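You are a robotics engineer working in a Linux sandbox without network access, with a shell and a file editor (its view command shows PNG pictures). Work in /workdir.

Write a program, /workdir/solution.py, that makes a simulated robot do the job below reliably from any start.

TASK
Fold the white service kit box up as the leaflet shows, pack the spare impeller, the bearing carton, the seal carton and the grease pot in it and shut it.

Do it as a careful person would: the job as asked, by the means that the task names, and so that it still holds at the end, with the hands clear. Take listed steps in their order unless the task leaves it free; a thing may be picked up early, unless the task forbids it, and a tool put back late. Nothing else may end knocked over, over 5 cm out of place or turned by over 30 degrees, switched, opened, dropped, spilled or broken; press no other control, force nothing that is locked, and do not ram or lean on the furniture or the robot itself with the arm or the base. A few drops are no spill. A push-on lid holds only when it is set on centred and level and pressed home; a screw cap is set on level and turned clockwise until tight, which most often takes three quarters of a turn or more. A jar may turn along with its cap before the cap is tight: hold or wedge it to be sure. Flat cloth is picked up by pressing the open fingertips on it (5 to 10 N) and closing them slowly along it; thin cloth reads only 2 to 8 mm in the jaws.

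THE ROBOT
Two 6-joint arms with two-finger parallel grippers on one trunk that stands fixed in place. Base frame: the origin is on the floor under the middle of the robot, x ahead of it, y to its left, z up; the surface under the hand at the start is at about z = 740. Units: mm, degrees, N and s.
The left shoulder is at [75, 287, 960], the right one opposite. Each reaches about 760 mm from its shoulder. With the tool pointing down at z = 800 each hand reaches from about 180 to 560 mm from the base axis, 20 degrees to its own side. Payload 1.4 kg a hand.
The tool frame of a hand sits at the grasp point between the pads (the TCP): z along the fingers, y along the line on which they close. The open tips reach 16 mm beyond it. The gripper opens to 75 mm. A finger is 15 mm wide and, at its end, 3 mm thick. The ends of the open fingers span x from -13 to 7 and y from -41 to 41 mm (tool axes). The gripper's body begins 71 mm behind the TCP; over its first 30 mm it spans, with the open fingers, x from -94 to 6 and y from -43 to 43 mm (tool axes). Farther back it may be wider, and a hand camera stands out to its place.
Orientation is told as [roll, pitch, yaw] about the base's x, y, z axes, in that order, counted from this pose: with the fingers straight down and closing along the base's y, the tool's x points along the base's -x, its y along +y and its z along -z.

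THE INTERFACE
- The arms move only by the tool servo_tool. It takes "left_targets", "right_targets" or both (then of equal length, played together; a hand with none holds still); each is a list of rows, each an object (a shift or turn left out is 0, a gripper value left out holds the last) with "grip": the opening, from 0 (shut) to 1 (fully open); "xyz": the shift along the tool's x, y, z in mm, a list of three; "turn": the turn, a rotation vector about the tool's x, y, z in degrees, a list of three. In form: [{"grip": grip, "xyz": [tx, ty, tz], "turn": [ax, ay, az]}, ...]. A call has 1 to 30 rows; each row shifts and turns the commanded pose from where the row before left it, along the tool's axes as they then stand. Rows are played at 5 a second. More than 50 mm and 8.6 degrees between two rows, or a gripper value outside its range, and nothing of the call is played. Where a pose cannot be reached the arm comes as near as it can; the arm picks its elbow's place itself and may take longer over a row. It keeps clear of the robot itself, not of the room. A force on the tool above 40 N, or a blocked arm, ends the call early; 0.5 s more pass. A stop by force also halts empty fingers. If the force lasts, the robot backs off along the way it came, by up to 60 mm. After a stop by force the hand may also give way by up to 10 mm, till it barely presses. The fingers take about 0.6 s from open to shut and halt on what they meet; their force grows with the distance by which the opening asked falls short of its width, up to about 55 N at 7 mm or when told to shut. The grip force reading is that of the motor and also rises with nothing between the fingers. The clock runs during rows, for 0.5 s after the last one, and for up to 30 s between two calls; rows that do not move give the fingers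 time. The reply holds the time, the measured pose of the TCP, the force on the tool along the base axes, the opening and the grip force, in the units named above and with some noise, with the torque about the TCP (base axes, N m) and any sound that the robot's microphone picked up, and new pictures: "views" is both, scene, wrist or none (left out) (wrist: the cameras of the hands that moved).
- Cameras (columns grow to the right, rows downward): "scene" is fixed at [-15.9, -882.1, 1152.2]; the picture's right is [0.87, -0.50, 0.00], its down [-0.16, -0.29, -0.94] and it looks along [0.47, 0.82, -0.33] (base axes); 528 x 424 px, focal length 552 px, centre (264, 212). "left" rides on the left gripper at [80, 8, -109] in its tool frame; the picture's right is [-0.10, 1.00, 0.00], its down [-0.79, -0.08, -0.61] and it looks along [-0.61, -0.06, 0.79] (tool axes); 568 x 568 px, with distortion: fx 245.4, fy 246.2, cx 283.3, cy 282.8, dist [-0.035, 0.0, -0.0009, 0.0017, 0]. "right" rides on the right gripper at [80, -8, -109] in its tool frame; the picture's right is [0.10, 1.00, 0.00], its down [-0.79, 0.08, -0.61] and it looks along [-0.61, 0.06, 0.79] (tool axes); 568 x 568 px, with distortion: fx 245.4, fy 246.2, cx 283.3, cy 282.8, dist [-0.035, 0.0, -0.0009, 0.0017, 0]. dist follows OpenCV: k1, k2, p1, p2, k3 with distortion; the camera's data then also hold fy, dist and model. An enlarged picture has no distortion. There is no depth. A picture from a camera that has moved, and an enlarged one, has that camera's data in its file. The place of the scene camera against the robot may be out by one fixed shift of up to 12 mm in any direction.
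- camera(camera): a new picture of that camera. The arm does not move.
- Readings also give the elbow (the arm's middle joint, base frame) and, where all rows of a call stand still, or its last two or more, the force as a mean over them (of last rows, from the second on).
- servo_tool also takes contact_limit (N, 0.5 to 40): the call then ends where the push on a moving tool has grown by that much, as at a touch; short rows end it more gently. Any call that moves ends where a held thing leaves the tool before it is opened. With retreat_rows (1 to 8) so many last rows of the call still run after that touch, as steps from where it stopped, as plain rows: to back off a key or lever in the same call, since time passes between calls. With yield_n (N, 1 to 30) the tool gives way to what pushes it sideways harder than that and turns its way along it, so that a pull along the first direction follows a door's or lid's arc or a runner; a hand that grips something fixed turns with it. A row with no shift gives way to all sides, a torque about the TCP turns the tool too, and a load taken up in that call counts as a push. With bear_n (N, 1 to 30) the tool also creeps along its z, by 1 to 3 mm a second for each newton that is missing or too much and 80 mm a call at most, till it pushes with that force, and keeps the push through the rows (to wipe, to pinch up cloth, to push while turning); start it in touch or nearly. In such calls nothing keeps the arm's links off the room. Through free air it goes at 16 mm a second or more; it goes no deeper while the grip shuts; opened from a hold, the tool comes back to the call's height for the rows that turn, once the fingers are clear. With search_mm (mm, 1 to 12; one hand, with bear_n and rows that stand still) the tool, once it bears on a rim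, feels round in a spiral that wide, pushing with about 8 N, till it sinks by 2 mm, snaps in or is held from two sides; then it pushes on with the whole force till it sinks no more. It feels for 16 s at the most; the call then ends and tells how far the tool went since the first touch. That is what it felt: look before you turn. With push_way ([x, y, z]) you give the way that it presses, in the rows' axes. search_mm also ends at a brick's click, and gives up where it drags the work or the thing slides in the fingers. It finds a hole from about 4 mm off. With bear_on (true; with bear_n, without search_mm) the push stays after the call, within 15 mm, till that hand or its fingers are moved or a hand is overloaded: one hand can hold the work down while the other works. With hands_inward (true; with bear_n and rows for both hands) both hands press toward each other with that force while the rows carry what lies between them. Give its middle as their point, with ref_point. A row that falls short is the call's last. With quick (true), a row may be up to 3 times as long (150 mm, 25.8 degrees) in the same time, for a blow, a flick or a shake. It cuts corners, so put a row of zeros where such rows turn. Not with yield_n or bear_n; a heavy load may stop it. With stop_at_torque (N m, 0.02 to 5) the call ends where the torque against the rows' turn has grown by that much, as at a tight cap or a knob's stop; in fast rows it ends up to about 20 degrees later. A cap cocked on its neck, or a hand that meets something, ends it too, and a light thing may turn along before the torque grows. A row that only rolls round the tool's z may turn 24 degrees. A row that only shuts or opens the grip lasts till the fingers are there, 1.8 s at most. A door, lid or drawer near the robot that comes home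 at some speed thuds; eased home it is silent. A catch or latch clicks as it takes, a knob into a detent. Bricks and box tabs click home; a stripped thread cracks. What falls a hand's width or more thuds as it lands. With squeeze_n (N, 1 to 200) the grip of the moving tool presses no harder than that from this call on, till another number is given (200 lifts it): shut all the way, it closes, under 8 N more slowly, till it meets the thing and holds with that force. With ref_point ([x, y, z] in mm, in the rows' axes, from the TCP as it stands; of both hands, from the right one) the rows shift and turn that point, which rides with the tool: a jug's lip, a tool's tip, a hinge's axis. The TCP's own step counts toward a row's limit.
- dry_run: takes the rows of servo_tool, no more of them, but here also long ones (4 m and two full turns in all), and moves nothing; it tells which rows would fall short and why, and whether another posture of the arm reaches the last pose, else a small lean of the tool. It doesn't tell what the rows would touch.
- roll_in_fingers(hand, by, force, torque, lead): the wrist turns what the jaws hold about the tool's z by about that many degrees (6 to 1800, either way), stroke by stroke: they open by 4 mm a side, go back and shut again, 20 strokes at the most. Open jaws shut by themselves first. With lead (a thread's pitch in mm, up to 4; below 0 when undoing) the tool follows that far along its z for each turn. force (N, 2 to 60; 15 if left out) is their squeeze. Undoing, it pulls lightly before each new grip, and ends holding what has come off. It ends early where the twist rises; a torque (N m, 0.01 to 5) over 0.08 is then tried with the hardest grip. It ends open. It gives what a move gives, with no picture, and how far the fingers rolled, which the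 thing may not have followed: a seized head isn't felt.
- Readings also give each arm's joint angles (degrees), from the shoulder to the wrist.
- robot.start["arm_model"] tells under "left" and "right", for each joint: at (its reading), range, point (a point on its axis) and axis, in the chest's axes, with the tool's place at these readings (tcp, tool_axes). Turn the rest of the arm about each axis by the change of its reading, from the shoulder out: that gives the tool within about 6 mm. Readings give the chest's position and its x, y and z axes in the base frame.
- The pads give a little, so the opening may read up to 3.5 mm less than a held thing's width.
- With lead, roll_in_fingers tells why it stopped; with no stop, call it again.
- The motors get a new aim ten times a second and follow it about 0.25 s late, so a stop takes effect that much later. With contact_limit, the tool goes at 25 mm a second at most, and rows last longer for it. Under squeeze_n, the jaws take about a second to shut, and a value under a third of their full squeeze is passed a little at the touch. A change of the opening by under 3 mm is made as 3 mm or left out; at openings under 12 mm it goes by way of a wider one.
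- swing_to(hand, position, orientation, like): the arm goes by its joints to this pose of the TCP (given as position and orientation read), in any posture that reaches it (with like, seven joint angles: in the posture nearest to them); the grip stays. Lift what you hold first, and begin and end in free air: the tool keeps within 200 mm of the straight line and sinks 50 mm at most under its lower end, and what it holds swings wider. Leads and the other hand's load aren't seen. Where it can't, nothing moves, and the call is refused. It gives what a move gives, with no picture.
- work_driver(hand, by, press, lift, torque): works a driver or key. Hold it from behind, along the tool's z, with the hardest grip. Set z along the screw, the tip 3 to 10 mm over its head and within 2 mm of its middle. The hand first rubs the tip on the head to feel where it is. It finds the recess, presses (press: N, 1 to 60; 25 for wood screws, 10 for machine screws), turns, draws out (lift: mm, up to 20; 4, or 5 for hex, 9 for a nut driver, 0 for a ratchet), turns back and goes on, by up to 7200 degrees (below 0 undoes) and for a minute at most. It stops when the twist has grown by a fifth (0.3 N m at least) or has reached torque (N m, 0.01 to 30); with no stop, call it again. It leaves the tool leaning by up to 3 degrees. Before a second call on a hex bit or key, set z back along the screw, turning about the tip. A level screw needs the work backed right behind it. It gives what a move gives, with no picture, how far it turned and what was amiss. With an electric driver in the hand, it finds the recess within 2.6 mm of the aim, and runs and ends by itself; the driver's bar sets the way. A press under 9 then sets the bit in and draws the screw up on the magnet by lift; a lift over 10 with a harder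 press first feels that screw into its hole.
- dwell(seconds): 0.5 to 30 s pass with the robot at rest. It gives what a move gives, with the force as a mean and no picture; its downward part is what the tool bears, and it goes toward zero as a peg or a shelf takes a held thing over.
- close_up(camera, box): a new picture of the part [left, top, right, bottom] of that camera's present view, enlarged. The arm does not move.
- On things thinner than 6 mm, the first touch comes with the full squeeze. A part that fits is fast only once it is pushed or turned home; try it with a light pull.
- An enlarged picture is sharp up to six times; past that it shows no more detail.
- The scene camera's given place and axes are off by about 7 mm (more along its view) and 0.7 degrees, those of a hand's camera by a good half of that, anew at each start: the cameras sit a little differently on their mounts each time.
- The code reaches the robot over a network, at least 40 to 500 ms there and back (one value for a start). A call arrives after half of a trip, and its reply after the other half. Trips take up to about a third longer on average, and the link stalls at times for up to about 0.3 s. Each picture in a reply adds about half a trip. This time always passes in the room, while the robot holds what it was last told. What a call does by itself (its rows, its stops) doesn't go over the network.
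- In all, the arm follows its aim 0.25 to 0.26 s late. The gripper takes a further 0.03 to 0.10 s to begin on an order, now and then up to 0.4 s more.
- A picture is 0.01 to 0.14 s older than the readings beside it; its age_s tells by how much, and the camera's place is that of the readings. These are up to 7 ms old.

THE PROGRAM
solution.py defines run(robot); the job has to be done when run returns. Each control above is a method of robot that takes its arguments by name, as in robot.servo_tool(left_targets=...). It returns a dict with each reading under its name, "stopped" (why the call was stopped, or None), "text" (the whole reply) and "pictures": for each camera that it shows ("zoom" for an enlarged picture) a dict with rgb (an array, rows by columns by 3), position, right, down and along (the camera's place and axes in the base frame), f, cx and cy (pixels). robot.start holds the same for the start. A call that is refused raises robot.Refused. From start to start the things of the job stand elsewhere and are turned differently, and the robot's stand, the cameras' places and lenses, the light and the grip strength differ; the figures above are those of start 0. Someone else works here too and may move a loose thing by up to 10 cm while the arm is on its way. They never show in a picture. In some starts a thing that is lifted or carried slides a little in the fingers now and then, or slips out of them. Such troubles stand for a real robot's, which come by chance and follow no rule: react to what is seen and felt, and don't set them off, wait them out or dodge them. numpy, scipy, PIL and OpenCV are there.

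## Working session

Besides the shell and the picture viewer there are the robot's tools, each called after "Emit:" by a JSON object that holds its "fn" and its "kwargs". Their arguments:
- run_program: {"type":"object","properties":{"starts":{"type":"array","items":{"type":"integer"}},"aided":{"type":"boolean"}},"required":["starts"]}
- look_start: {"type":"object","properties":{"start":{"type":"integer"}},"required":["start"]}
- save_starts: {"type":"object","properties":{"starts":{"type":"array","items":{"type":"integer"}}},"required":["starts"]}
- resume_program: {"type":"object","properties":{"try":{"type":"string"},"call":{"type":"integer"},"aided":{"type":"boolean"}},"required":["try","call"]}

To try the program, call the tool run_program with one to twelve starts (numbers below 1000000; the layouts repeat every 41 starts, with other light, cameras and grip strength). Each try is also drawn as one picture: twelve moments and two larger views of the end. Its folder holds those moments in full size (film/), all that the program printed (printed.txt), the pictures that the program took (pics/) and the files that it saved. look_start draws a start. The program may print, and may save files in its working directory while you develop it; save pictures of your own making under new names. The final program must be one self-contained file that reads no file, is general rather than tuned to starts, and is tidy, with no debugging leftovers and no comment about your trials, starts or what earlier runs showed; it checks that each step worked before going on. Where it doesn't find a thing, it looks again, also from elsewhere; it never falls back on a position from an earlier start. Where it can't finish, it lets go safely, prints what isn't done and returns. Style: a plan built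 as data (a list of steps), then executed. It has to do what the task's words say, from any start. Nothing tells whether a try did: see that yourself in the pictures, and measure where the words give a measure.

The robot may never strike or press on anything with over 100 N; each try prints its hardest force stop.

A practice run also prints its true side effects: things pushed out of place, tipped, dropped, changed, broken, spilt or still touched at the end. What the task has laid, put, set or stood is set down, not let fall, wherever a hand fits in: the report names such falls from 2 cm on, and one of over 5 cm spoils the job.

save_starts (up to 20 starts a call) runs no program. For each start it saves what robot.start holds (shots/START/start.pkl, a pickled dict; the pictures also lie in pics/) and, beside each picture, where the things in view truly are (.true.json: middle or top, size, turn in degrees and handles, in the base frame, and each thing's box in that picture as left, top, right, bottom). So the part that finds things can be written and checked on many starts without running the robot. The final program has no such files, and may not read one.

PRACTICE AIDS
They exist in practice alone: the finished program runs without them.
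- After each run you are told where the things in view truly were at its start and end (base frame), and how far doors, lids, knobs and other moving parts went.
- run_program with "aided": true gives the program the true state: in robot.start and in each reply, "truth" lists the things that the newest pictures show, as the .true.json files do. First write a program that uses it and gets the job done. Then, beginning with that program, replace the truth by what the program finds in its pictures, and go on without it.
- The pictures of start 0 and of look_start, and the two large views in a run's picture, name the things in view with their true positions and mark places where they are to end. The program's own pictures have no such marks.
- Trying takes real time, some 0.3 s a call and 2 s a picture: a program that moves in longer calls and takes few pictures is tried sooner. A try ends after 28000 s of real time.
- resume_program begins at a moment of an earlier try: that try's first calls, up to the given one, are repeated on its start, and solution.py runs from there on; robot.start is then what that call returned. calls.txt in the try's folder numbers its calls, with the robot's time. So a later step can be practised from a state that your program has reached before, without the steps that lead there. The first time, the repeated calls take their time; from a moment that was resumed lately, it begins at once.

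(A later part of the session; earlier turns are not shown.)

```bash
cd /workdir; cat src/p3_motion.py
```

```text
# --------------------------------------------------------------------------- moving

LEAST_GAP = 9.0     # mm between the two arms


@dataclass
class Aim:
    """A wish for one hand: its point `at` (tool frame) is at p and exerts this force and torque."""
    p: np.ndarray
    axes: np.ndarray
    opening: float
    at: np.ndarray = field(default_factory=lambda: TIP * Z)
    force: np.ndarray = field(default_factory=lambda: np.zeros(3))
    torque: np.ndarray = field(default_factory=lambda: np.zeros(3))
    bite: float = 0.0       # the fingers are told to close this much farther than `opening`
    shape: dict = field(default_factory=dict)       # the creases' angles expected by then
    touching: tuple = ()    # the panels that the fingers may touch
    item: Item = None       # the thing that the fingers are after
    alone: bool = False     # whether the other hand has left by then

    @property
    def tcp(self):
        return self.p - apply(self.axes, self.at)

    def shifted(self, by):
        return replace(self, p=self.p + by)

    def eased(self):
        return replace(self, force=np.zeros(3), torque=np.zeros(3))

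    def backed(self, by):
        """The same pose drawn back along the fingers, without force."""
        return self.eased().shifted(-by * self.axes[:, 2])

    def toward(self, other, share):
        def mix(name):
            return getattr(self, name) + (getattr(other, name) - getattr(self, name)) * share
        axes = self.axes @ spin(rotvec(self.axes.T @ other.axes) * share)
        return Aim(mix("p"), axes, mix("opening"), mix("at"), mix("force"), mix("torque"), mix("bite"))


def other(hand):
    return HANDS[1 - HANDS.index(hand)]


def watch_post(hand):
    """Where a hand is clear of the work and has the whole box in view."""
    s = side_of(hand)
    return Aim(np.array([280, -320.0 * s, 1000]), turn(Z, 15 * s) @ turn(X, 32 * s) @ DOWN @ turn(Y, -25), FULL_OPENING, 0 * Z)


def stacked(aims):
    """Many aims as one, with arrays for its numbers."""
    return Aim(*(np.array([getattr(aim, name) for aim in aims], float) for name in ("p", "axes", "opening", "at", "force", "torque")))


def soft_min(margins):
    return -6 * np.log(sum(np.exp(-np.maximum(margin, -600) / 6) for margin in margins))


@dataclass
class Option:
    """One way to make a move, with a score that grows with its margins."""
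    score: float
    margin: float
    hand: str
    way: tuple
    aims: list


class Rig:
    """The robot with what is believed about it: moves are wished in true coordinates."""

    def __init__(self, robot):
        self.robot, self.reply, self.belief = robot, robot.start, Belief()
        self.command, self.wished, self.heading, self.aim, self.grip = {}, {}, {}, {}, {}
        self.bench, self.items = None, deepcopy(KIT)
        self.held = {}          # by hand, the aim at which it took the thing that it holds
        self.rehearsing = False
        self.attempt = 0        # how often the present step has been tried before
        self.heard = ""
        self.caution = {"other arm": 0, "body": 0}      # mm kept in addition from what the robot has refused to come near
        self.adrift = set()     # hands whose commanded pose is known only roughly
        for hand in HANDS:
            self.forget_command(hand)
            self.grip[hand] = FULL_OPENING
        self.first = {}         # the cameras' first views, which tell how each sits and tints
        for camera, picture in robot.start["pictures"].items():
            self.first[camera] = self.view(camera, picture=picture)

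    @property
    def box(self):
        return self.belief.box

    @property
    def spare(self):
        """The least margin with which a way of doing a thing is taken."""
        return -2 - 0.5 * min(self.attempt, 4)

    # readings

    def read_pose(self, hand):
        angles = Rotation.from_euler("xyz", self.reply[hand + "_orientation"], degrees=True)
        return np.array(self.reply[hand + "_position"], float), angles.as_matrix() @ DOWN

    def opening(self, hand):
        return self.reply[hand + "_gripper_width"]

    def felt(self, hand):
        """The force with which the tool pushes on its surroundings."""
        return -np.array(self.reply[hand + "_wrist_force"], float)

    def link_angles(self, hand):
        """The joint readings corrected for flex and backlash."""
        q = joints_for(hand, *self.read_pose(hand))
        links, lead = chain(hand, q), joints_for(hand, *self.command[hand]) - q
        band = friction(links)
        load = weight_torque(links) - (lead - np.clip(lead, -band, band)) * STIFFNESS
        return q + FLEX * load - BACKLASH * np.clip(lead / 0.3, -1, 1)

    def pose(self, hand):
        return self.belief.true_pose(hand, self.link_angles(hand))

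    def where(self, hand, at=None):
        p, axes = self.pose(hand)
        return p + axes @ (self.aim[hand].at if at is None else at)

    def here(self, hand):
        """An aim for the pose that the hand has now, without any force."""
        return Aim(self.where(hand), self.pose(hand)[1], self.opening(hand), self.aim[hand].at, bite=self.aim[hand].bite)

    def capsules(self, hand):
        return arm_capsules(hand, self.link_angles(hand) + self.belief.x[SLOT[hand]][:6], self.opening(hand))

    # pictures

    def view(self, camera, window=None, picture=None):
        """A picture, or an enlarged part of one, with its camera's true pose."""
        if picture is None and window is None:
            picture = self.robot.camera(camera=camera)["pictures"][camera]
        elif picture is None:
            picture = self.robot.close_up(camera=camera, box=[int(c) for c in window])["pictures"]["zoom"]
        view = View(picture)
        p, axes = (np.zeros(3), np.eye(3)) if camera == "scene" else self.read_pose(camera)
        q = None if camera == "scene" else self.link_angles(camera)
        view.source = camera, q, (axes.T @ (view.eye - p), axes.T @ view.axes)
        view.eye, view.axes = self.belief.camera(*view.source, self.belief.x)
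        view.table = self.first[camera].table if camera in self.first else view.table_tints()
        view.mark_arms(np.array([self.capsules(hand) for hand in HANDS]))
        return view

    def close_view(self, camera, points, spare):
        """An enlarged picture of these points."""
        lens = copy(self.first[camera])
        lens.eye, lens.axes = self.belief.camera(camera, self.link_angles(camera) if camera in HANDS else None, lens.source[2], self.belief.x)
        return self.view(camera, lens.window(points, spare))

    def look(self, hand):
        """Refine the box's place against a hand; if it isn't made out from there, another camera has to show it in its place."""
        share = self.belief.see_box(self.view(hand))
        if share is not None and share < 0.4:
            views = (self.close_view(camera, self.box.corners(), 20) for camera in (other(hand), "scene"))
            if not any((self.belief.see_box(view) or 0) > 0.45 for view in views):
                raise Trouble("the box is not where it was")

    # commands

    def forget_command(self, hand, command=None):
        """Start afresh from where the hand is; the robot now commands this pose, or else the measured one."""
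        self.command[hand] = command or self.read_pose(hand)
        self.wished[hand], self.heading[hand] = joints_for(hand, *self.command[hand]), np.zeros(6)
        bite = self.aim[hand].bite if hand in self.aim else 0
        p, axes = self.pose(hand)
        self.aim[hand] = Aim(p + axes[:, 2] * TIP, axes, self.opening(hand), bite=bite)

    def posture(self, hand, aim):
        """The link angles for an aim, their chain, and the joint torques that its push takes."""
        q = self.belief.link_angles(hand, aim.tcp, aim.axes)
        links = chain(hand, q)
        return q, links, apply(cross(links[2], aim.p[..., None, :] - links[3]), aim.force) / 1000 + apply(links[2], aim.torque)

    def command_for(self, hand, aim):
        """The pose to command so that the soft, sticky joints bring the tool to the aim."""
        q, links, push = self.posture(hand, aim)
        self.heading[hand] = np.clip(self.heading[hand] + (q - self.wished[hand]) / 0.15, -1, 1)
        self.wished[hand] = q
        lead = friction(links) * self.heading[hand] - RESTING_BIAS + push / STIFFNESS
        q = q - FLEX * (weight_torque(links) - push) + BACKLASH * np.clip(lead / 0.3, -1, 1) + lead
        if joint_room(q) < -6:
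            raise Trouble(f"the {hand} arm can't reach {aim.p.round()}")
        return chain(hand, np.clip(q, LIMITS[:, 0] + 0.3, LIMITS[:, 1] - 0.3))[:2]

    def move(self, paths, step=10.0, swing=4.0, rest=0, rows_per_call=30, **options):
        """Lead hands through lists of aims, with at most `step` mm and `swing` degrees to a row."""
        saved = dict(self.wished), dict(self.heading)
        poses = {hand: [] for hand in paths}
        last = dict(self.aim)
        try:
            for stage in zip(*paths.values()):
                count = 1
                for hand, aim in zip(paths, stage):
                    before = last[hand]
                    count = max(count, norm(aim.tcp - before.tcp) / step, norm(aim.force - before.force) / 4,
                                norm(rotvec(before.axes.T @ aim.axes)) / swing, abs(aim.opening - before.opening) / 25)
                count = int(np.ceil(count - 1e-3))
                for hand, aim in zip(paths, stage):
                    between = [last[hand].toward(aim, k / count) for k in range(1, count + 1)]
                    poses[hand] += [(*self.command_for(hand, a), max(a.opening - a.bite, 0)) for a in between]
                    last[hand] = aim
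        except Trouble:
            self.wished, self.heading = saved
            raise
        self.aim = last
        self.play({hand: path + path[-1:] * rest for hand, path in poses.items()}, rows_per_call, **options)

    def play(self, poses, rows_per_call, persist=False, **options):
        """Send commanded poses as rows; with persist, go on when the card slips from the fingers."""
        rows, stages = {hand: [] for hand in poses}, []
        before = dict(self.command)
        for k, stage in enumerate(zip(*poses.values())):
            steps = {hand: (p - self.command[hand][0], rotvec(self.command[hand][1].T @ axes))
                     for hand, (p, axes, _) in zip(poses, stage)}
            count = int(max(max(norm(shift) / 49, norm(angle) / 8.5) for shift, angle in steps.values())) + 1
            stages += [k] * count
            for hand, (p, axes, grip) in zip(poses, stage):
                (shift, angle), now = steps[hand], self.command[hand][1]
                for _ in range(count):
                    row = {"xyz": (now.T @ shift / count).tolist(), "turn": (angle / count).tolist()}
                    if abs(grip - self.grip[hand]) > 0.05:
                        row["grip"], self.grip[hand] = float(np.clip(grip / FULL_OPENING, 0, 1)), grip
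                    rows[hand].append(row)
                    now = now @ spin(angle / count)
                self.command[hand] = p, axes
        for first in range(0, len(stages), rows_per_call):
            targets = {hand + "_targets": part[first:first + rows_per_call] for hand, part in rows.items()}
            self.reply = self.robot.servo_tool(**targets, **options)
            stop, short = self.reply["stopped"], "short" in self.reply["text"]
            self.heard += " ".join(re.findall(r"heard:.*", self.reply["text"]))
            if not stop and not short:
                continue
            self.adrift.update(HANDS if stop else poses)
            self.caution = {name: room + 8 * (name in self.reply["text"]) for name, room in self.caution.items()}
            row = re.search(r"row (\d+)", stop or self.reply["text"])
            k = stages[first + int(row.group(1)) - 1] if row else stages[first]
            if persist and "left the tool" in (stop or ""):
                count = len(poses[hand]) - k
                left = {h: poses[h][k:] if h in poses else [(*before[h], self.grip[h])] * count for h in HANDS}
                self.command = {h: self.read_pose(h) for h in HANDS}
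                self.grip.update(dict.fromkeys(poses, -1))
                return self.play(left, rows_per_call, persist - 1, **options)
            for hand in HANDS if stop else poses:
                self.forget_command(hand, None if stop else poses[hand][k - 1][:2] if k else before[hand])
                self.grip[hand] = -1
            raise Trouble(stop or "a move fell short")

    def wait(self, seconds):
        self.reply = self.robot.dwell(seconds=seconds)

    def go(self, hand, *aims, **options):
        self.move({hand: list(aims)}, **options)

    def pinch(self, hand, aim, squeeze):
        """Shut the fingers on card, wait until they are there, and feel that it is between them."""
        for rest in (3, 2, 2):
            self.go(hand, aim, rest=rest, squeeze_n=squeeze)
            if self.opening(hand) < aim.opening + 1:
                break
        if not 0.3 * aim.opening < self.opening(hand) < aim.opening + 5:
            raise Trouble("the card is not flat in the fingers")

    def track(self, hand, aims, most=30, free=np.zeros(3), **options):
        """Go from aim to aim against a load that is only roughly known, making up for what the hand was off, except along `free`."""
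        trim = np.zeros(3)
        for aim in aims:
            self.go(hand, aim.shifted(trim), **options)
            off = aim.p - self.where(hand)
            trim = trim + 0.7 * (off - free * (off @ free))
            trim *= most / max(norm(trim), most)

    def land(self, aims):
        """Set fingertips down lightly at their aims, then press where they have come to rest."""
        self.move({hand: [aim.eased().shifted(10 * Z)] for hand, aim in aims.items()}, step=15)
        self.move({hand: [replace(aim.eased(), force=-2 * Z)] for hand, aim in aims.items()}, step=4, rest=1)
        off = {hand: self.where(hand) - aim.p for hand, aim in aims.items()}
        self.move({hand: [aim.shifted(off[hand])] for hand, aim in aims.items()})
        return off

    # travel through free air

    def room(self, hand, q, opening, others, box):
        """How far the arm at these sets of angles keeps from the robot, the table, the box and the leaflet."""
        segments = arm_capsules(hand, q, opening)
        points = beads(segments)
        balls = np.min([points[..., 2] - BEAD_RADII - TABLE - 10, self.bench.leaflet_room(points) - BEAD_RADII + 20,
                        box.clearances(points, BEAD_RADII, False)], 0)
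        return np.min([body_room(segments) - self.caution["body"], arm_gaps(segments, others) - 10 - self.caution["other arm"],
                       balls.min(-1), 4 * joint_room(q) + 10], 0)

    def route(self, hand, start, goal, opening):
        """Joint angles that lead from start to goal clear of everything."""
        others, box = self.capsules(other(hand)), self.box
        ends = np.array([start, goal])
        at_ends = np.maximum(self.room(hand, ends, opening, others, box) - 2, [-np.inf, -15])

        def clear(a, b):
            q = np.linspace(a, b, int(abs(b - a).max() / 2.5) + 2)
            need = (at_ends + abs(q[:, None] - ends).max(2) * 0.6).min(1)
            return (self.room(hand, q, opening, others, box) >= np.minimum(need, 22)).all()

        def raised(q, by):
            p, axes = chain(hand, q)[:2]
            return np.clip(joints_for(hand, p + by * Z, axes), LIMITS[:, 0] + 5, LIMITS[:, 1] - 5)

        if clear(start, goal):
            return [start, goal]
        random = np.random.default_rng(0)
        for attempt in range(150):
            lift, scatter = (30, 70, 120, 180)[attempt % 4], min(attempt // 4, 6) * np.array([4, 2, 2, 4, 4, 6])
            path = [start] + [raised(q + random.normal(size=6) * scatter, lift) for q in (start, goal)] + [goal]
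            if all(clear(a, b) for a, b in zip(path, path[1:])):
                return path
        raise Trouble(f"no free way for the {hand} arm")

    def travel(self, hand, aim):
        """Go to an aim through free air."""
        offsets = self.belief.x[SLOT[hand]][:6]
        if hand in self.adrift:
            self.forget_command(hand)
            with suppress(self.robot.Refused):
                self.reply = self.robot.swing_to(hand=hand, position=self.reply[hand + "_position"],
                                                 orientation=self.reply[hand + "_orientation"])
            self.adrift.discard(hand)
        start, goal = (np.clip(self.belief.link_angles(hand, a.tcp, a.axes), *LIMITS.T) for a in (self.aim[hand], aim))
        path = self.route(hand, start + offsets, goal + offsets, aim.opening)
        aims = []
        for a, b in zip(path, path[1:]):
            count = int(abs(b - a).max() / 5) + 1
            for k in range(1, count + 1):
                p, axes = self.belief.true_pose(hand, a + (b - a) * k / count - offsets)
                aims.append(replace(aim, p=p + axes @ aim.at, axes=axes))
        self.go(hand, *aims[:-1], aims[-1].toward(aim, 1), step=45, swing=8, rest=1)

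    def park(self, hand):
        if norm(self.aim[hand].tcp - watch_post(hand).tcp) > 1:
            self.travel(hand, watch_post(hand))

    def approach(self, hand, aim, sweep=None):
        """Travel to an aim; the other arm first makes way if it stands in the room needed."""
        sweep = self.sweep(hand, [aim]) if sweep is None else sweep
        if arm_room(sweep, self.capsules(other(hand))) < 35:
            self.park(other(hand))
        try:
            self.travel(hand, aim)
        except Trouble:
            self.park(other(hand))
            self.travel(hand, aim)

    # choosing among the ways to do a thing

    def filled(self, hand, aim):
        """The capsules that an arm fills at these aims, both truly and as commanded."""
        q, links, push = self.posture(hand, aim)
        commanded = q + push * (FLEX + 1 / STIFFNESS) + friction(links) * np.tanh(2 * push)
        return arm_capsules(hand, np.array([q + self.belief.x[SLOT[hand]][:6], commanded]), aim.opening), commanded

    def sweep(self, hand, aims):
        """The capsules that an arm fills on its way through these aims."""
        steps = aims[:1]
        for a, b in zip(aims, aims[1:]):
            count = int(max(norm(b.tcp - a.tcp) / 30, norm(rotvec(a.axes.T @ b.axes)) / 13)) + 1
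            steps += [a.toward(b, k / count) for k in range(1, count + 1)]
        return self.filled(hand, stacked(steps))[0]

    def margins(self, hand, aims, box):
        """By how much each aim keeps from each limit, in about comparable units."""
        aim = stacked(aims)
        q, links, push = self.posture(hand, aim)
        segments, commanded = self.filled(hand, aim)
        points = beads(segments[0])
        shaft = apply(points - aim.tcp[:, None], aim.axes[..., 2]) < -12
        card, things, groups = np.zeros(len(aims)), np.full(len(aims), np.inf), {}
        for k, one in enumerate(aims):
            groups.setdefault((tuple(one.shape.items()), one.touching, one.item), []).append(k)
        for (shape, touching, item), group in groups.items():
            bent, ignored = box.folded(dict(shape)), ON_FINGER[:, None] & np.isin(list(INDEX), touching)
            card[group] = np.where(shaft[group], bent.clearances(points[group], BEAD_RADII, ignored), np.inf).min(1)
            if item:
                rest = [thing.distances(points[group]) - BEAD_RADII for thing in self.items if thing.name != item.name and thing.place is not None]
                things[group] = np.min([bent.clearances(points[group], BEAD_RADII, np.arange(len(PANELS)) == 0) + 6, *rest], (0, 2))
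        return {
            "joints": np.minimum(joint_room(q), joint_room(commanded)),
            "load": 40 * (1 - abs(push) / MOST_TORQUE).min(1),
            "lag": (MOST_LAG - norm(chain(hand, commanded)[0] - links[0])) / 2,
            "body": (body_room(segments).min(0) - 6 - self.caution["body"]) / 1.5,
            "leaflet": (self.bench.leaflet_room(points) - BEAD_RADII).min(1) / 1.5,
            "table": 2 * (np.where(shaft, points[..., 2] - BEAD_RADII, np.inf).min(1) - TABLE),
            "edge": np.where(aim.force[:, 2] < -9, (aim.p[:, 0] - self.bench.edge - 15) / 1.5, np.inf),
            "card": 6 + 2 * card,
            "things": 3 + things}

    def rank(self, path, ways, hands=HANDS):
        """The feasible ways to call path(box, *way), as options with the best first."""
        box, options = self.box, []
        paths = [(way, path(box, *way)) for way in ways]
        if not paths:
            return []
        whole = stacked([aim for _, aims in paths for aim in aims])
        for hand in hands:
            reach = joint_room(self.belief.link_angles(hand, whole.tcp, whole.axes)).reshape(len(paths), -1).min(1)
            chosen = [entry for entry, room in zip(paths, reach) if room > self.spare]
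            for first in range(0, len(chosen), 100):
                batch = chosen[first:first + 100]
                margins = self.margins(hand, [aim for _, aims in batch for aim in aims], box)
                least = np.reshape(list(margins.values()), (len(margins), len(batch), -1)).min(2)
                options += [Option(score, worst, hand, *entry) for score, worst, entry in zip(soft_min(least), least.min(0), batch)
                            if worst > self.spare]
        return sorted(options, key=lambda option: -option.score)

    def choose(self, path, ways):
        """The hand and the way that suit a one-handed move best."""
        options = self.rank(path, ways)
        if not options:
            raise OutOfReach("neither arm can do that where things lie")
        if self.rehearsing:
            raise Rehearsed(options[0].margin)
        return options[0].hand, options[0].way

    def choose_pair(self, path, ways, helping, helps, margin):
        """The best hand and way for a move, and the best way for the other hand to help."""
        options, helps, best = self.rank(path, ways), list(helps), (-np.inf,)
        least = LEAST_GAP + self.caution["other arm"]
        for hand in HANDS:
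            workers = [option for option in options if option.hand == hand][:24]
            helpers = self.rank(helping, helps, [other(hand)]) if workers else []
            if not helpers:
                continue
            holds, scores = stacked([helper.aims[0] for helper in helpers]), np.array([helper.score for helper in helpers])
            posts, sweeps = self.filled(other(hand), holds)[0][1], {}
            for worker in workers:
                helped = [aim for aim in worker.aims if not aim.alone]
                sweep, joint = self.sweep(hand, helped), margin(stacked(helped), holds)
                hopeful = np.flatnonzero((joint > self.spare) & (soft_min([worker.score, scores, joint]) > best[0] + 0.3))
                nearest = sweep[1, np.argsort(norm(sweep[1, :, 0, 0] - holds.p.mean(0)))[[0, sweep.shape[1] // 3]]]
                gaps = arm_gaps(posts[hopeful, None], nearest, 2 * len(FINGER)).min(1) - least
                bounds = soft_min([worker.score, scores[hopeful], joint[hopeful], gaps / 2])
                for bound, k in sorted(zip(bounds[gaps > self.spare], hopeful[gaps > self.spare]), reverse=True)[:40]:
                    if bound < best[0] + 0.3:
                        break
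                    if k not in sweeps:
                        sweeps[k] = self.sweep(other(hand), helpers[k].aims)
                    gap = arm_room(sweep, sweeps[k]) - least
                    if gap > self.spare:
                        best = max(best, (soft_min([worker.score, scores[k], joint[k], gap / 2]),
                                          min(worker.margin, helpers[k].margin, joint[k], gap / 2), hand, worker.way, helpers[k].way))
        if len(best) == 1:
            raise OutOfReach("the arms can't do that together where the box lies")
        if self.rehearsing:
            raise Rehearsed(best[1])
        return best[2:]
```

```bash
cd /workdir; cat src/p2_sight.py
```

```text
# --------------------------------------------------------------------------- seeing

def rim_samples():
    """Points along the panels' rims: place, outward normal, panel and whether the rim is cut."""
    rims = []
    for i, panel in enumerate(PANELS):
        for k, (a, b) in enumerate(zip(panel.corners, np.roll(panel.corners, -1, 0))):
            rims.append((a, b, panel.normals[k], i, k not in panel.creases))
    for s in (-1, 1):
        rims.append(([36 * s, -77.1, CARD / 2], [70 * s, -77.1, CARD / 2], -Y, 0, True))
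    samples = []
    for a, b, normal, i, cut in rims:
        a, b = np.array(a, float), np.array(b, float)
        count = int((norm(b - a) - 3) / 5)
        for t in (np.arange(count) + 0.8) / (count + 0.6):
            p = a + (b - a) * t
            on_tab = PANELS[i].name == "inner wall" and p[1] < -192 and 33 < abs(p[0]) < 73
            if not on_tab:
                samples.append((p, normal, i, cut))
    return [np.array(column) for column in zip(*samples)]


def lineage():
    """For each panel, the creases that move it."""
    table = np.zeros((len(PANELS), len(PANELS)), bool)
    for i, panel in enumerate(PANELS[1:], 1):
        table[i] = table[INDEX[panel.parent]]
        table[i, i] = True
    return table


RIM, RIM_NORMAL, RIM_PANEL, RIM_CUT = rim_samples()
MOVED_BY = lineage()


def tints(rgb):
    """Colours as red against green, blue against green and brightness, in logarithms."""
    red, green, blue = parts(np.log(rgb + 6))
    return np.stack([red - green, blue - green, (red + green + blue) / 3], -1)


COLOURS = {     # tests on a pixel's tints, counted from those of the table
    "table": lambda red, blue, light: (abs(red) < 0.08) & (abs(blue) < 0.08) & (abs(light + 0.12) < 0.58),
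    "card": lambda red, blue, light: (abs(red - 0.17) < 0.15) & (abs(blue + 0.19) < 0.17) & (red - blue > 0.15) & (light > -0.2),
    "black": lambda red, blue, light: (light + blue - red < -0.75) & (abs(red - 0.1) < 0.25) & (blue > -0.4),
    "green": lambda red, blue, light: (red < -0.2) & (blue < -0.25),
    "orange": lambda red, blue, light: (red > 0.4) & (blue < -0.5),
    "red": lambda red, blue, light: (red > 0.5) & (blue > -0.4)}


class View:
    """A picture with its camera's place."""

    def __init__(self, picture):
        self.rgb = np.asarray(picture["rgb"], np.float32)
        self.eye = np.array(picture["position"], float)
        self.axes = np.c_[picture["right"], picture["down"], picture["along"]]
        self.focal = np.array([picture["f"], picture.get("fy", picture["f"])])
        self.centre = np.array([picture["cx"], picture["cy"]])
        self.dist = picture.get("dist", [0] * 5)
        self.size = np.array(self.rgb.shape[1::-1])
        self.arms = None        # the pixels that the arms may cover
        self.source = None      # the camera's name, the link angles and the camera's stated mount
        self.table = None       # the table's tints in this camera
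        self.masks = {}

    @cached_property
    def red(self):
        return gaussian_filter(self.rgb[..., 0], 0.6)

    @cached_property
    def bright(self):
        return max(np.percentile(self.red, 97), 120)

    def mask(self, colour):
        if colour not in self.masks:
            shades = tints(cv2.GaussianBlur(self.rgb, (0, 0), 0.8)) - self.table
            self.masks.update({name: test(*parts(shades)) for name, test in COLOURS.items()})
        return self.masks[colour]

    def at(self, image, points):
        """An image's values where these points show, and 0 where they don't."""
        pixels = np.clip(self.project(points) + 0.5, 0, self.size - 1).astype(int)
        return image[pixels[..., 1], pixels[..., 0]] * self.shows(points)

    def table_tints(self):
        """The table is the bluest large thing ahead of the robot."""
        points = grid(range(340, 700, 10), range(-500, 500, 10), TABLE)
        rgb = np.stack([self.at(self.rgb[..., k], points).ravel() for k in range(3)], 1)
        shades = tints(rgb[rgb.max(1) > 80])
        blue = shades[:, 1] - shades[:, 0]
        return np.median(shades[(blue >= np.percentile(blue, 70)) & (blue <= np.percentile(blue, 95))], 0)

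    def project(self, points):
        d = (points - self.eye) @ self.axes
        x, y = parts(d[..., :2] / np.maximum(d[..., 2:], 1))
        k1, k2, p1, p2, _ = self.dist
        rr = np.minimum(x * x + y * y, 4)
        gain = 1 + k1 * rr + k2 * rr * rr
        bent = [x * gain + 2 * p1 * x * y + p2 * (rr + 2 * x * x), y * gain + p1 * (rr + 2 * y * y) + 2 * p2 * x * y]
        return np.stack(bent, -1) * self.focal + self.centre

    def rays(self, pixels):
        matrix = np.array([[self.focal[0], 0, self.centre[0]], [0, self.focal[1], self.centre[1]], [0, 0, 1]])
        xy = cv2.undistortPoints(np.array(pixels, float).reshape(-1, 1, 2), matrix, np.array(self.dist, float))[:, 0]
        return np.c_[xy, np.ones(len(xy))] @ self.axes.T

    def on_level(self, pixels, z):
        rays = self.rays(pixels)
        return self.eye + rays * ((z - self.eye[2]) / rays[:, 2:])

    def shows(self, points, border=0):
        d, pixels = points - self.eye, self.project(points)
        ahead = d @ self.axes[:, 2] > np.maximum(20, 0.5 * norm(d))
        return ahead & (pixels > border).all(-1) & (pixels < self.size - 1 - border).all(-1)

    def mark_arms(self, segments, cell=8):
        pixels = grid(*(np.arange(cell / 2, size + cell / 2, cell) for size in self.size[::-1]), 0)[..., 1::-1]
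        rays = unit(self.rays(pixels))
        lengths = (self.eye[2] - TABLE) / np.maximum(-rays[:, 2:], 0.25)
        ends = self.eye + np.stack([35 * rays, lengths * rays], 1)
        covered = (segment_gaps(ends[:, None, None], segments) < RADII + 4).any((1, 2)).reshape(pixels.shape[:2])
        self.arms = covered.repeat(cell, 0).repeat(cell, 1)[:self.size[1], :self.size[0]]

    def window(self, points, spare):
        """The square part of the picture that shows these points with some mm to spare."""
        pixels = np.clip(self.project(points[:, None] + spare * np.r_[np.eye(3), -np.eye(3)]).reshape(-1, 2), 0, self.size)
        width = np.clip(np.ptp(pixels, axis=0).max(), 95, self.size.min())
        corner = np.clip((pixels.min(0) + pixels.max(0) - width) / 2, 0, self.size - width)
        return [*corner, *corner + width]


def search_box(views, box, xs, ys, yaws):
    """The place, among these, at which the box's shape covers the most card and the least table."""
    flat = grid(range(-168, 169, 24), range(-216, 370, 24), CARD / 2).reshape(-1, 3)
    gaps = Box((0, 0, 0), 0 * box.angles).distances(flat + TABLE * Z)
    inside = np.array([box.point(p, PANELS[i].name) for p, i in zip(flat, gaps.argmin(0))])[gaps.min(0) < 0]
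    around = box.point(grid(range(-180, 181, 20), range(-230, 380, 20), 0).reshape(-1, 3))
    around = around[abs(box.distances(around).min(0) - 20) < 12]
    places = grid(xs, ys, yaws).reshape(-1, 3)
    scores = np.zeros(len(places))
    for view in views:
        evidence = cv2.GaussianBlur(view.mask("card") - view.mask("table").astype(np.float32), (0, 0), 2)
        bare = around[np.isinf(box.hits(view.eye, around)).all(0)]
        local, signs = box.local(np.r_[inside, bare]), np.r_[np.ones(len(inside)), -2 * np.ones(len(bare))]
        for yaw in yaws:
            chosen = places[:, 2] == yaw
            points = local @ turn(Z, yaw).T + (places[chosen] * [1, 1, 0] + TABLE * Z)[:, None]
            scores[chosen] += view.at(evidence, points) @ signs
    return places[scores.argmax()]


def find_box(views, box, yaws, reach=220):
    """The box's rough place, from a coarse search and a finer one."""
    steps = np.arange(-reach, reach + 1, 20)
    x, y, yaw = search_box(views, box, box.place[0] + steps, box.place[1] + steps, yaws)
    steps = np.arange(-4, 5)
    return search_box(views, box, x + 5 * steps, y + 5 * steps, yaw + 1.5 * steps)


def bare_table(views, points):
    """Whether any of the views shows the table at these points."""
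    return np.any([view.at(view.mask("table"), points) for view in views], 0)


def find_bench(views, box):
    """Find the table's near edge and the leaflet's foot where the bare table ends."""
    cell = 4
    points = grid(np.arange(100, 1000, cell), np.arange(-640, 641, cell), TABLE)
    blank = box.distances(points.reshape(-1, 3)).min(0).reshape(points.shape[:2]) < 8
    bare = bare_table(views, points)
    share = bare[:, abs(points[0, :, 1]) < 480].mean(1)
    edge = max(range(6, 80), key=lambda i: share[i:i + 3].sum() - share[i - 6:i].sum())
    half = LEAFLET_WIDTH / 2
    outside = np.r_[grid((-18, -6), np.linspace(-half, half, 20), 0).reshape(-1, 3),
                    grid((10, 30, 50), (-half - 10, half + 10), 0).reshape(-1, 3)]
    inside = grid((6, 20, 50), np.linspace(8 - half, half - 8, 20), 0).reshape(-1, 3)
    places, best = grid(np.arange(480, 860, cell), np.arange(-300, 301, 10), TABLE).reshape(-1, 3), (-np.inf,)
    for yaw in range(-30, 31, 2):
        cells = ((places[:, None] + np.r_[outside, inside] @ turn(Z, yaw).T - points[0, 0]) / cell + 0.5).astype(int)
        free = (bare | blank)[np.minimum(cells[..., 0], len(bare) - 1), cells[..., 1]]
        scores = free[:, :len(outside)].sum(1) - free[:, len(outside):].sum(1)
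        best = max(best, (scores.max(), *places[scores.argmax(), :2], yaw))
    roomy = cv2.erode(bare.astype(np.uint8), np.ones((21, 21)), borderValue=0)[::6, ::6] > 0
    return Bench(points[edge, 0, 0], np.array(best[1:], float), points[::6, ::6][roomy])


def find_item(views, item, bench, box):
    """Where the views agree on a patch of the item's colour and size on table or card, or None."""
    cell = 4
    points = grid(np.arange(bench.edge - 60, 900, cell), np.arange(-700, 701, cell), TABLE + (item.foot + item.height) / 2)
    distance = norm(grid(range(-14, 15), range(-14, 15), 0)) * cell
    disc, ring = (part / part.sum() for part in (distance < 0.45 * item.width, abs(distance - item.width / 2 - 22) < 6))
    scores = 0
    for view in views:
        own, table, card = (view.at(view.mask(colour) & ~view.arms, points).astype(np.float32) for colour in (item.colour, "table", "card"))
        patch = np.maximum(cv2.filter2D(own, -1, disc - 1.5 * ring), 0)
        scores += patch * cv2.filter2D(table + card, -1, ring) - 0.5 * cv2.filter2D(table, -1, disc)
    borne = (points[..., 0] > bench.edge) | (abs(box.local(points)[..., :2]) < PANEL["base"].outline.max(0)).all(-1)
    hopeful = (scores > 0.15) & borne & (bench.leaflet_room(points) > 0)
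    points, scores = points[hopeful], scores[hopeful]
    standing = [box.corners([name])[:, 2].max() > TABLE + 12 for name in INDEX]
    scores[(box.distances(points)[standing] < 0.4 * item.width).any(0)] *= 0.1      # shadows lie there
    for place in item.missed:
        scores[norm(points - place) < 30] *= 0.3
    return points[scores.argmax()] * [1, 1, 0] + TABLE * Z if len(points) else None


def fit_item(view, item):
    """Fit an item's outline to a patch of its colour near where it should be; None if that fails."""
    view, scale = copy(view), view.focal[0] / norm(item.place - view.eye)
    ring = item.place + np.array([(45 * cosd(a), 45 * sind(a), 0) for a in range(0, 360, 5)])
    shade = (tints(view.rgb) - view.table * [1, 1, 0]) @ [-1, 1, 1]
    around = np.percentile(view.at(shade, ring), 60)
    for lighter in (0.2, -0.05, 0.45, 0.7) if item.colour == "black" else (0.2,):       # black is told from what lies round it
        view.table, view.masks = np.r_[view.table[:2], around + lighter], {}
        patch = (view.mask(item.colour) & ~view.arms).astype(np.uint8)
        patch = cv2.morphologyEx(patch, cv2.MORPH_OPEN, np.ones((int(scale) + 1,) * 2))
        for gap in (10, 2):
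            count, labels, stats, middles = cv2.connectedComponentsWithStats(cv2.dilate(patch, np.ones((int(gap * scale),) * 2)))
            off = norm(middles - view.project(item.place + Z * item.height / 2)) / scale
            near = [k for k in range(1, count) if off[k] < 45 and stats[k, cv2.CC_STAT_AREA] > ((10 + gap) * scale) ** 2]
            for group in [near] * (len(near) > 1) + near:
                seen = fit_outline(view, item, np.argwhere(np.isin(labels, group) & (patch > 0))[:, ::-1])
                if seen is not None:
                    return seen
    return None


def fit_outline(view, item, pixels):
    """The item as it has to lie for its outline to wrap these pixels, or None if it can't."""
    scale, ways = view.focal[0] / norm(item.place - view.eye), np.array([(cosd(a), sind(a)) for a in range(0, 360, 10)])
    extents = (pixels @ ways.T).max(0)

    def placed(x):
        return replace(item, place=np.array([x[0], x[1], item.place[2]]), yaw=x[2])

    def misses(x):
        return ((view.project(placed(x).corners()) @ ways.T).max(0) - extents) / scale - x[3]

    middle = view.on_level(pixels.mean(0), item.place[2] + item.height / 2)[0]
    fit = min((least_squares(misses, [*middle[:2], yaw, 0], loss="soft_l1") for yaw in (1, 31, 61)), key=lambda fit: fit.cost)
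    return placed(fit.x) if abs(fit.x[3]) < 3.5 and np.std(fit.fun) < 2.5 else None


@dataclass
class Rims:
    """Points of the panels' rims that a picture should show."""
    index: np.ndarray
    points: np.ndarray
    out: np.ndarray         # the way off the panel
    along: np.ndarray
    thickness: np.ndarray   # of the cut face as seen, mm
    lit: np.ndarray         # whether the panel's face looks up, and so is brighter than all beside it


def visible_rims(view, box, chosen):
    """Those of the chosen rim points at which the shade should change."""
    index = np.flatnonzero(chosen)
    panels, cut = RIM_PANEL[index], RIM_CUT[index]
    turns = box.turns[panels]
    points, out = apply(turns, RIM[index]) + box.shifts[panels], apply(turns, RIM_NORMAL[index])
    inner = np.sign(((view.eye - box.shifts) * box.turns[:, :, 2]).sum(1))[:, None]
    faces = box.turns[:, :, 2] * inner
    points = points + (faces[panels] - out * inner[panels] * ~cut[:, None]) * CARD / 2
    sight, distance = unit(view.eye - points), norm(view.eye - points)
    facing, thickness = (sight * faces[panels]).sum(1), np.maximum((sight * out).sum(1), 0) * CARD * cut
    seen = view.shows(points, 8) & (facing > 0.17) & ~view.at(view.arms, points)
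    seen &= box.hits(view.eye, points - 2 * out).min(0) > 1 - 2 / distance
    behind = box.hits(view.eye, points + 3.5 * unit(out - sight * (sight * out).sum(1)[:, None]))
    unlike = np.isinf(behind.min(0)) | (abs(faces[behind.argmin(0), 2] - faces[panels, 2]) > 0.5)
    seen &= unlike | (thickness * view.focal[0] / distance > 0.9) | (cut & (panels == 0))
    return Rims(*(a[seen] for a in (index, points, out, cross(turns[:, :, 2], out), thickness, faces[panels, 2] > 0.8)))


def rim_steps(view, rims, reach):
    """Look across each rim for the change of shade: pixel normal, offset of the change and whether there is one.

    The picture gets darker where a cut face begins, or brighter where it ends."""
    pixels = view.project(rims.points)
    tangent = unit(view.project(rims.points + rims.along) - pixels)
    normal = tangent[:, ::-1] * [1, -1]
    normal *= np.sign(((view.project(rims.points + rims.out) - pixels) * normal).sum(1))[:, None]
    span = int(np.ceil(reach.max())) + 2
    offsets = np.arange(-2 * span, 2 * span + 1) / 2

    def drops(skip):
        spots = pixels[:, None] + normal[:, None] * (offsets + skip[:, None])[..., None]
        red = np.mean([map_coordinates(view.red, parts(spots + way * tangent[:, None])[::-1], order=1, mode="nearest") for way in (-1.5, 0, 1.5)], 0)
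        return (red[:, :-4] - red[:, 4:]) / (np.maximum(red[:, :-4], red[:, 4:]) + 20), red[:, :-4]

    (darker, inner), (beyond, _) = drops(0 * rims.thickness), drops(rims.thickness * view.focal[0] / norm(rims.points - view.eye))
    step = np.where(rims.lit[:, None], darker * (inner > 0.55 * view.bright), np.maximum(darker, 0) - np.minimum(beyond, 0))
    offsets = offsets[2:-2]
    best = (np.minimum(step, 0.3 + 0.1 * step) * np.exp(-(offsets / reach[:, None]) ** 2)
            * (abs(offsets) <= reach[:, None])).argmax(1)
    rows = np.arange(len(best))
    for _ in range(2):
        best = np.clip(best, 1, len(offsets) - 2)
        best = best - 1 + np.stack([step[rows, best + k] for k in (-1, 0, 1)]).argmax(0)
    best = np.clip(best, 1, len(offsets) - 2)
    a, b, c = (step[rows, best + k] for k in (-1, 0, 1))
    return normal, offsets[best] + np.clip(0.25 * (a - c) / (a - 2 * b + c - 1e-6), -0.5, 0.5), b > np.where(rims.lit, 0.1, 0.07)


def moved_rims(creases):
    return MOVED_BY[:, [INDEX[name] for name in creases]].any(1)[RIM_PANEL]


def rim_score(views, box, creases):
    """How well the rims that these creases move match the pictures."""
    score = 0.0
    for view in views:
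        rims = visible_rims(view, box, moved_rims(creases))
        if len(rims.index):
            reach = np.maximum(2, 2.2 * view.focal[0] / norm(rims.points - view.eye))
            _, offset, found = rim_steps(view, rims, reach)
            score += (found * np.clip(1.1 - 0.5 * (offset / reach) ** 2, 0, 1) - 0.45).sum()
            score -= (view.at(view.mask("table"), rims.points - 6 * rims.out) * np.where(rims.lit, 1, 0.3)).sum()
    return score


def find_shape(views, boxes, creases):
    """Starting from each of these shapes, turn crease after crease to where the most rim shows.

    A crease is also turned against its parent's, which shifts the panels beyond it without turning them."""
    moves = []
    for turns in (np.arange(-120, 121, 3), np.arange(-6, 6.1, 1.5)):
        for name in sorted(creases, key=INDEX.get):
            parent = PANEL[name].parent
            moves.append(({name: 1}, turns))
            if parent in creases and PANEL[name].axis @ PANEL[parent].axis > 0.9 and min(PANEL[name].width, PANEL[parent].width) > 20:
                moves.append(({parent: -1, name: 1}, np.arange(-12, 12.1, 1.5)))
    found = []
    for start in boxes:
        def score(bent, names):
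            return rim_score(views, bent, names) - np.minimum(((bent.angles - start.angles) / 10) ** 2, 7).sum()
        box = start
        for senses, turns in moves:
            shapes = ({name: box.angle(name) + sense * by for name, sense in senses.items()} for by in turns)
            box = max([box] + [box.folded(shape) for shape in shapes if all(-22 < angle < 122 for angle in shape.values())],
                      key=lambda bent: score(bent, senses))
        found.append((score(box, creases), box))
    return max(found, key=lambda entry: entry[0])[1]


ARM_SPREAD = [0.6, 0.7, 0.8, 1.8, 1.5, 2.8,     # joint offsets, degrees
              2, 2, 2, 0.6, 1.2,                # shift and tilt of the shoulder
              3, 3, 3.5, 0.3, 0.3, 0.3]         # shift and turn of the camera on its mount
SLOT = {"left": slice(0, 17), "right": slice(17, 34), "scene": slice(34, 40)}
PLACE, ANGLES = slice(40, 43), slice(43, 43 + len(PANELS))
SILHOUETTE_TIP = np.array([3.7, FULL_OPENING / 2 + 2.5, TIP])


class Belief:
    """A Kalman filter over the errors of the arms and cameras and the state of the box."""

    def __init__(self):
        self.x = np.zeros(ANGLES.stop)
        self.cov = np.diag(np.r_[ARM_SPREAD * 2, [9] * 3, [0.7] * 3, [8, 8, 3], [0.03] * len(PANELS)] ** 2)

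    @property
    def box(self):
        return Box(self.x[PLACE], self.x[ANGLES])

    def loosen(self, index, value, spread):
        if value is not None:
            self.x[index] = value
        self.cov[index, :] = self.cov[:, index] = 0
        self.cov[index, index] = spread ** 2

    def expect(self, name, angle, spread):
        self.loosen(ANGLES.start + INDEX[name], angle, spread)

    def nudged(self, shift, yaw):
        """The box may have slid by about this much."""
        self.cov[PLACE, PLACE] += np.diag([shift, shift, yaw]) ** 2

    def true_pose(self, hand, q, x=None):
        """Where the tool is when the links stand at the angles q, offsets aside."""
        errors = (self.x if x is None else x)[SLOT[hand]]
        p, axes = chain(hand, q + errors[:6])[:2]
        tilt = spin([*errors[9:11], 0])
        return shoulder(hand) + errors[6:9] + tilt @ (p - shoulder(hand)), tilt @ axes

    def link_angles(self, hand, p, axes):
        """The inverse of true_pose."""
        errors = self.x[SLOT[hand]]
        tilt = spin([*errors[9:11], 0])
        return joints_for(hand, shoulder(hand) + (p - shoulder(hand) - errors[6:9]) @ tilt, tilt.T @ axes) - errors[:6]

    def camera(self, name, q, mount, x):
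        """A camera's true place and axes; mount is its stated pose on the tool or in the room."""
        errors = x[SLOT[name]][-6:]
        p, axes = (np.zeros(3), np.eye(3)) if name == "scene" else self.true_pose(name, q, x)
        return p + axes @ (mount[0] + errors[:3]), axes @ spin(errors[3:]) @ mount[1]

    def absorb(self, jacobian, prior, change, information):
        """Take in a fit whose parameters had this prior covariance and moved by `change`."""
        gain = self.cov @ jacobian.T
        self.x += gain @ np.linalg.solve(prior, change)
        self.cov -= gain @ np.linalg.solve(np.eye(len(prior)) + information @ prior, information) @ gain.T
        self.cov = (self.cov + self.cov.T) / 2

    def see_fingers(self, view):
        """The two open fingertips in the hand's own picture tell how its camera sits."""
        hand, _, mount = view.source
        dark = cv2.morphologyEx((view.rgb.max(2) < 100).astype(np.uint8), cv2.MORPH_OPEN, np.ones((5, 5)))
        labels = cv2.connectedComponents(dark)[1]
        local = copy(view)

        def pixels(x):
            errors = x[SLOT[hand]][-6:]
            local.eye, local.axes = mount[0] + errors[:3], spin(errors[3:]) @ mount[1]
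            return local.project(SILHOUETTE_TIP * [[1, -1, 1], [1, 1, 1]]).ravel()

        found, middle = [], view.size[0] // 2
        for half, left in ((labels[:, :middle], 0), (labels[:, middle:], middle)):
            root = half[-5][half[-5] > 0]
            if not len(root):
                return False
            rows, columns = np.nonzero(half == np.bincount(root).argmax())
            found += [columns[rows <= rows.min() + 4].mean() + left, rows.min() - 0.5]
        miss = found - pixels(self.x)
        jacobian = np.array([pixels(self.x + 0.01 * e) - pixels(self.x) for e in np.eye(len(self.x))]).T * 100
        total = jacobian @ self.cov @ jacobian.T + np.eye(4) * 1.5 ** 2
        if miss @ np.linalg.solve(total, miss) > 25:
            return False
        gain = self.cov @ jacobian.T @ np.linalg.inv(total)
        self.x += gain @ miss
        self.cov -= gain @ jacobian @ self.cov
        return True

    def see_box(self, view, unsure=()):
        """Fit the box's rims to a picture, but for those that unsure creases move.

        Returns the share of them that was found, or None if hardly any is in view."""
        name, q, mount = view.source
        eye, axes = self.camera(name, q, mount, self.x)
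        jacobian = np.zeros((9 + len(PANELS), len(self.x)))
        jacobian[6:, PLACE.start:] = np.eye(3 + len(PANELS))
        for i in range(SLOT[name].start, SLOT[name].stop):
            moved = self.camera(name, q, mount, self.x + 0.01 * np.eye(len(self.x))[i])
            jacobian[:6, i] = np.r_[moved[0] - eye, rotvec(moved[1] @ axes.T)] * 100
        noise = np.r_[[0.5] * 3, [0.12] * 3, [0.02] * 3, [0.02] * len(PANELS)] ** 2
        prior = jacobian @ self.cov @ jacobian.T + np.diag(noise)
        start = np.r_[np.zeros(6), self.x[PLACE.start:]]
        y, spread, inverse = start.copy(), prior, np.linalg.inv(prior)
        for share in (0.3, 0.4, 0.5, 0.6, 1, 1, 1):
            view.eye, view.axes = eye + y[:3], spin(y[3:6]) @ axes
            box = Box(y[6:9], y[9:])
            rims = visible_rims(view, box, ~moved_rims(unsure))
            index, points = rims.index, rims.points
            if len(index) < 12:
                return None
            pixels = view.project(points)
            gradient = np.stack([view.project(points + 0.1 * e) - pixels for e in np.eye(3)], -1) * 10
            motion = np.einsum("nij,nkj->nki", gradient, self.rim_motion(view, box, index, points))
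            tangent = unit(view.project(points + rims.along) - pixels)
            across = np.einsum("nki,ni->nk", motion, tangent[:, ::-1] * [1, -1])
            doubt = np.sqrt(np.einsum("nk,kl,nl->n", across, spread, across))
            scale = np.maximum(norm(gradient[:, 0]), 1)
            normal, offset, found = rim_steps(view, rims, np.clip(2.5 * doubt + 1.5 * scale, 3, 45))
            across = np.einsum("nki,ni->nk", motion, normal)
            sigma = scale * np.where(RIM_CUT[index], np.where(rims.lit, 0.9, 1.4), 2.5)
            move = np.zeros(len(y))
            for width in (3, 1.5, 0.8, 0.5, 0.4):
                miss = (offset - across @ move) / (0.5 * sigma + 0.5 * doubt * max(width - 0.5, 0))
                weight = found / sigma ** 2 / (1 + miss ** 2) ** 2
                information = across.T @ (across * weight[:, None])
                move = np.linalg.solve(information + inverse, across.T @ (weight * offset) + inverse @ (start - y))
            y += move
            spread = (1 - share) ** 2 * spread + np.linalg.inv(information + inverse)
        good = found & (abs(offset - across @ move) < 0.9 * sigma)
        view.marks = points, good, index, offset / scale
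        worth = np.where(RIM_CUT[index], 1, 0.25)       # a crease shows only where the light falls well
        if worth @ good >= max(10, 0.45 * worth.sum()):
            self.absorb(jacobian, prior, y - start, information)
        return worth @ good / worth.sum() if worth.sum() > 15 else None

    @staticmethod
    def rim_motion(view, box, index, points):
        """How rim points move against the camera with each parameter of the fit."""
        count, degree = len(points), np.pi / 180
        hinges = np.array([box.point(panel.hinge, panel.name) for panel in PANELS])
        axes = np.array([box.way(panel.axis, panel.name) for panel in PANELS])
        return np.concatenate([
            np.broadcast_to(-np.eye(3), (count, 3, 3)),
            -cross(np.eye(3)[None], (points - view.eye)[:, None]) * degree,
            np.broadcast_to(np.eye(3)[:2], (count, 2, 3)),
            cross(Z, points - box.origin)[:, None] * degree,
            cross(axes[None], points[:, None] - hinges) * degree * MOVED_BY[RIM_PANEL[index]][..., None]], 1)
```

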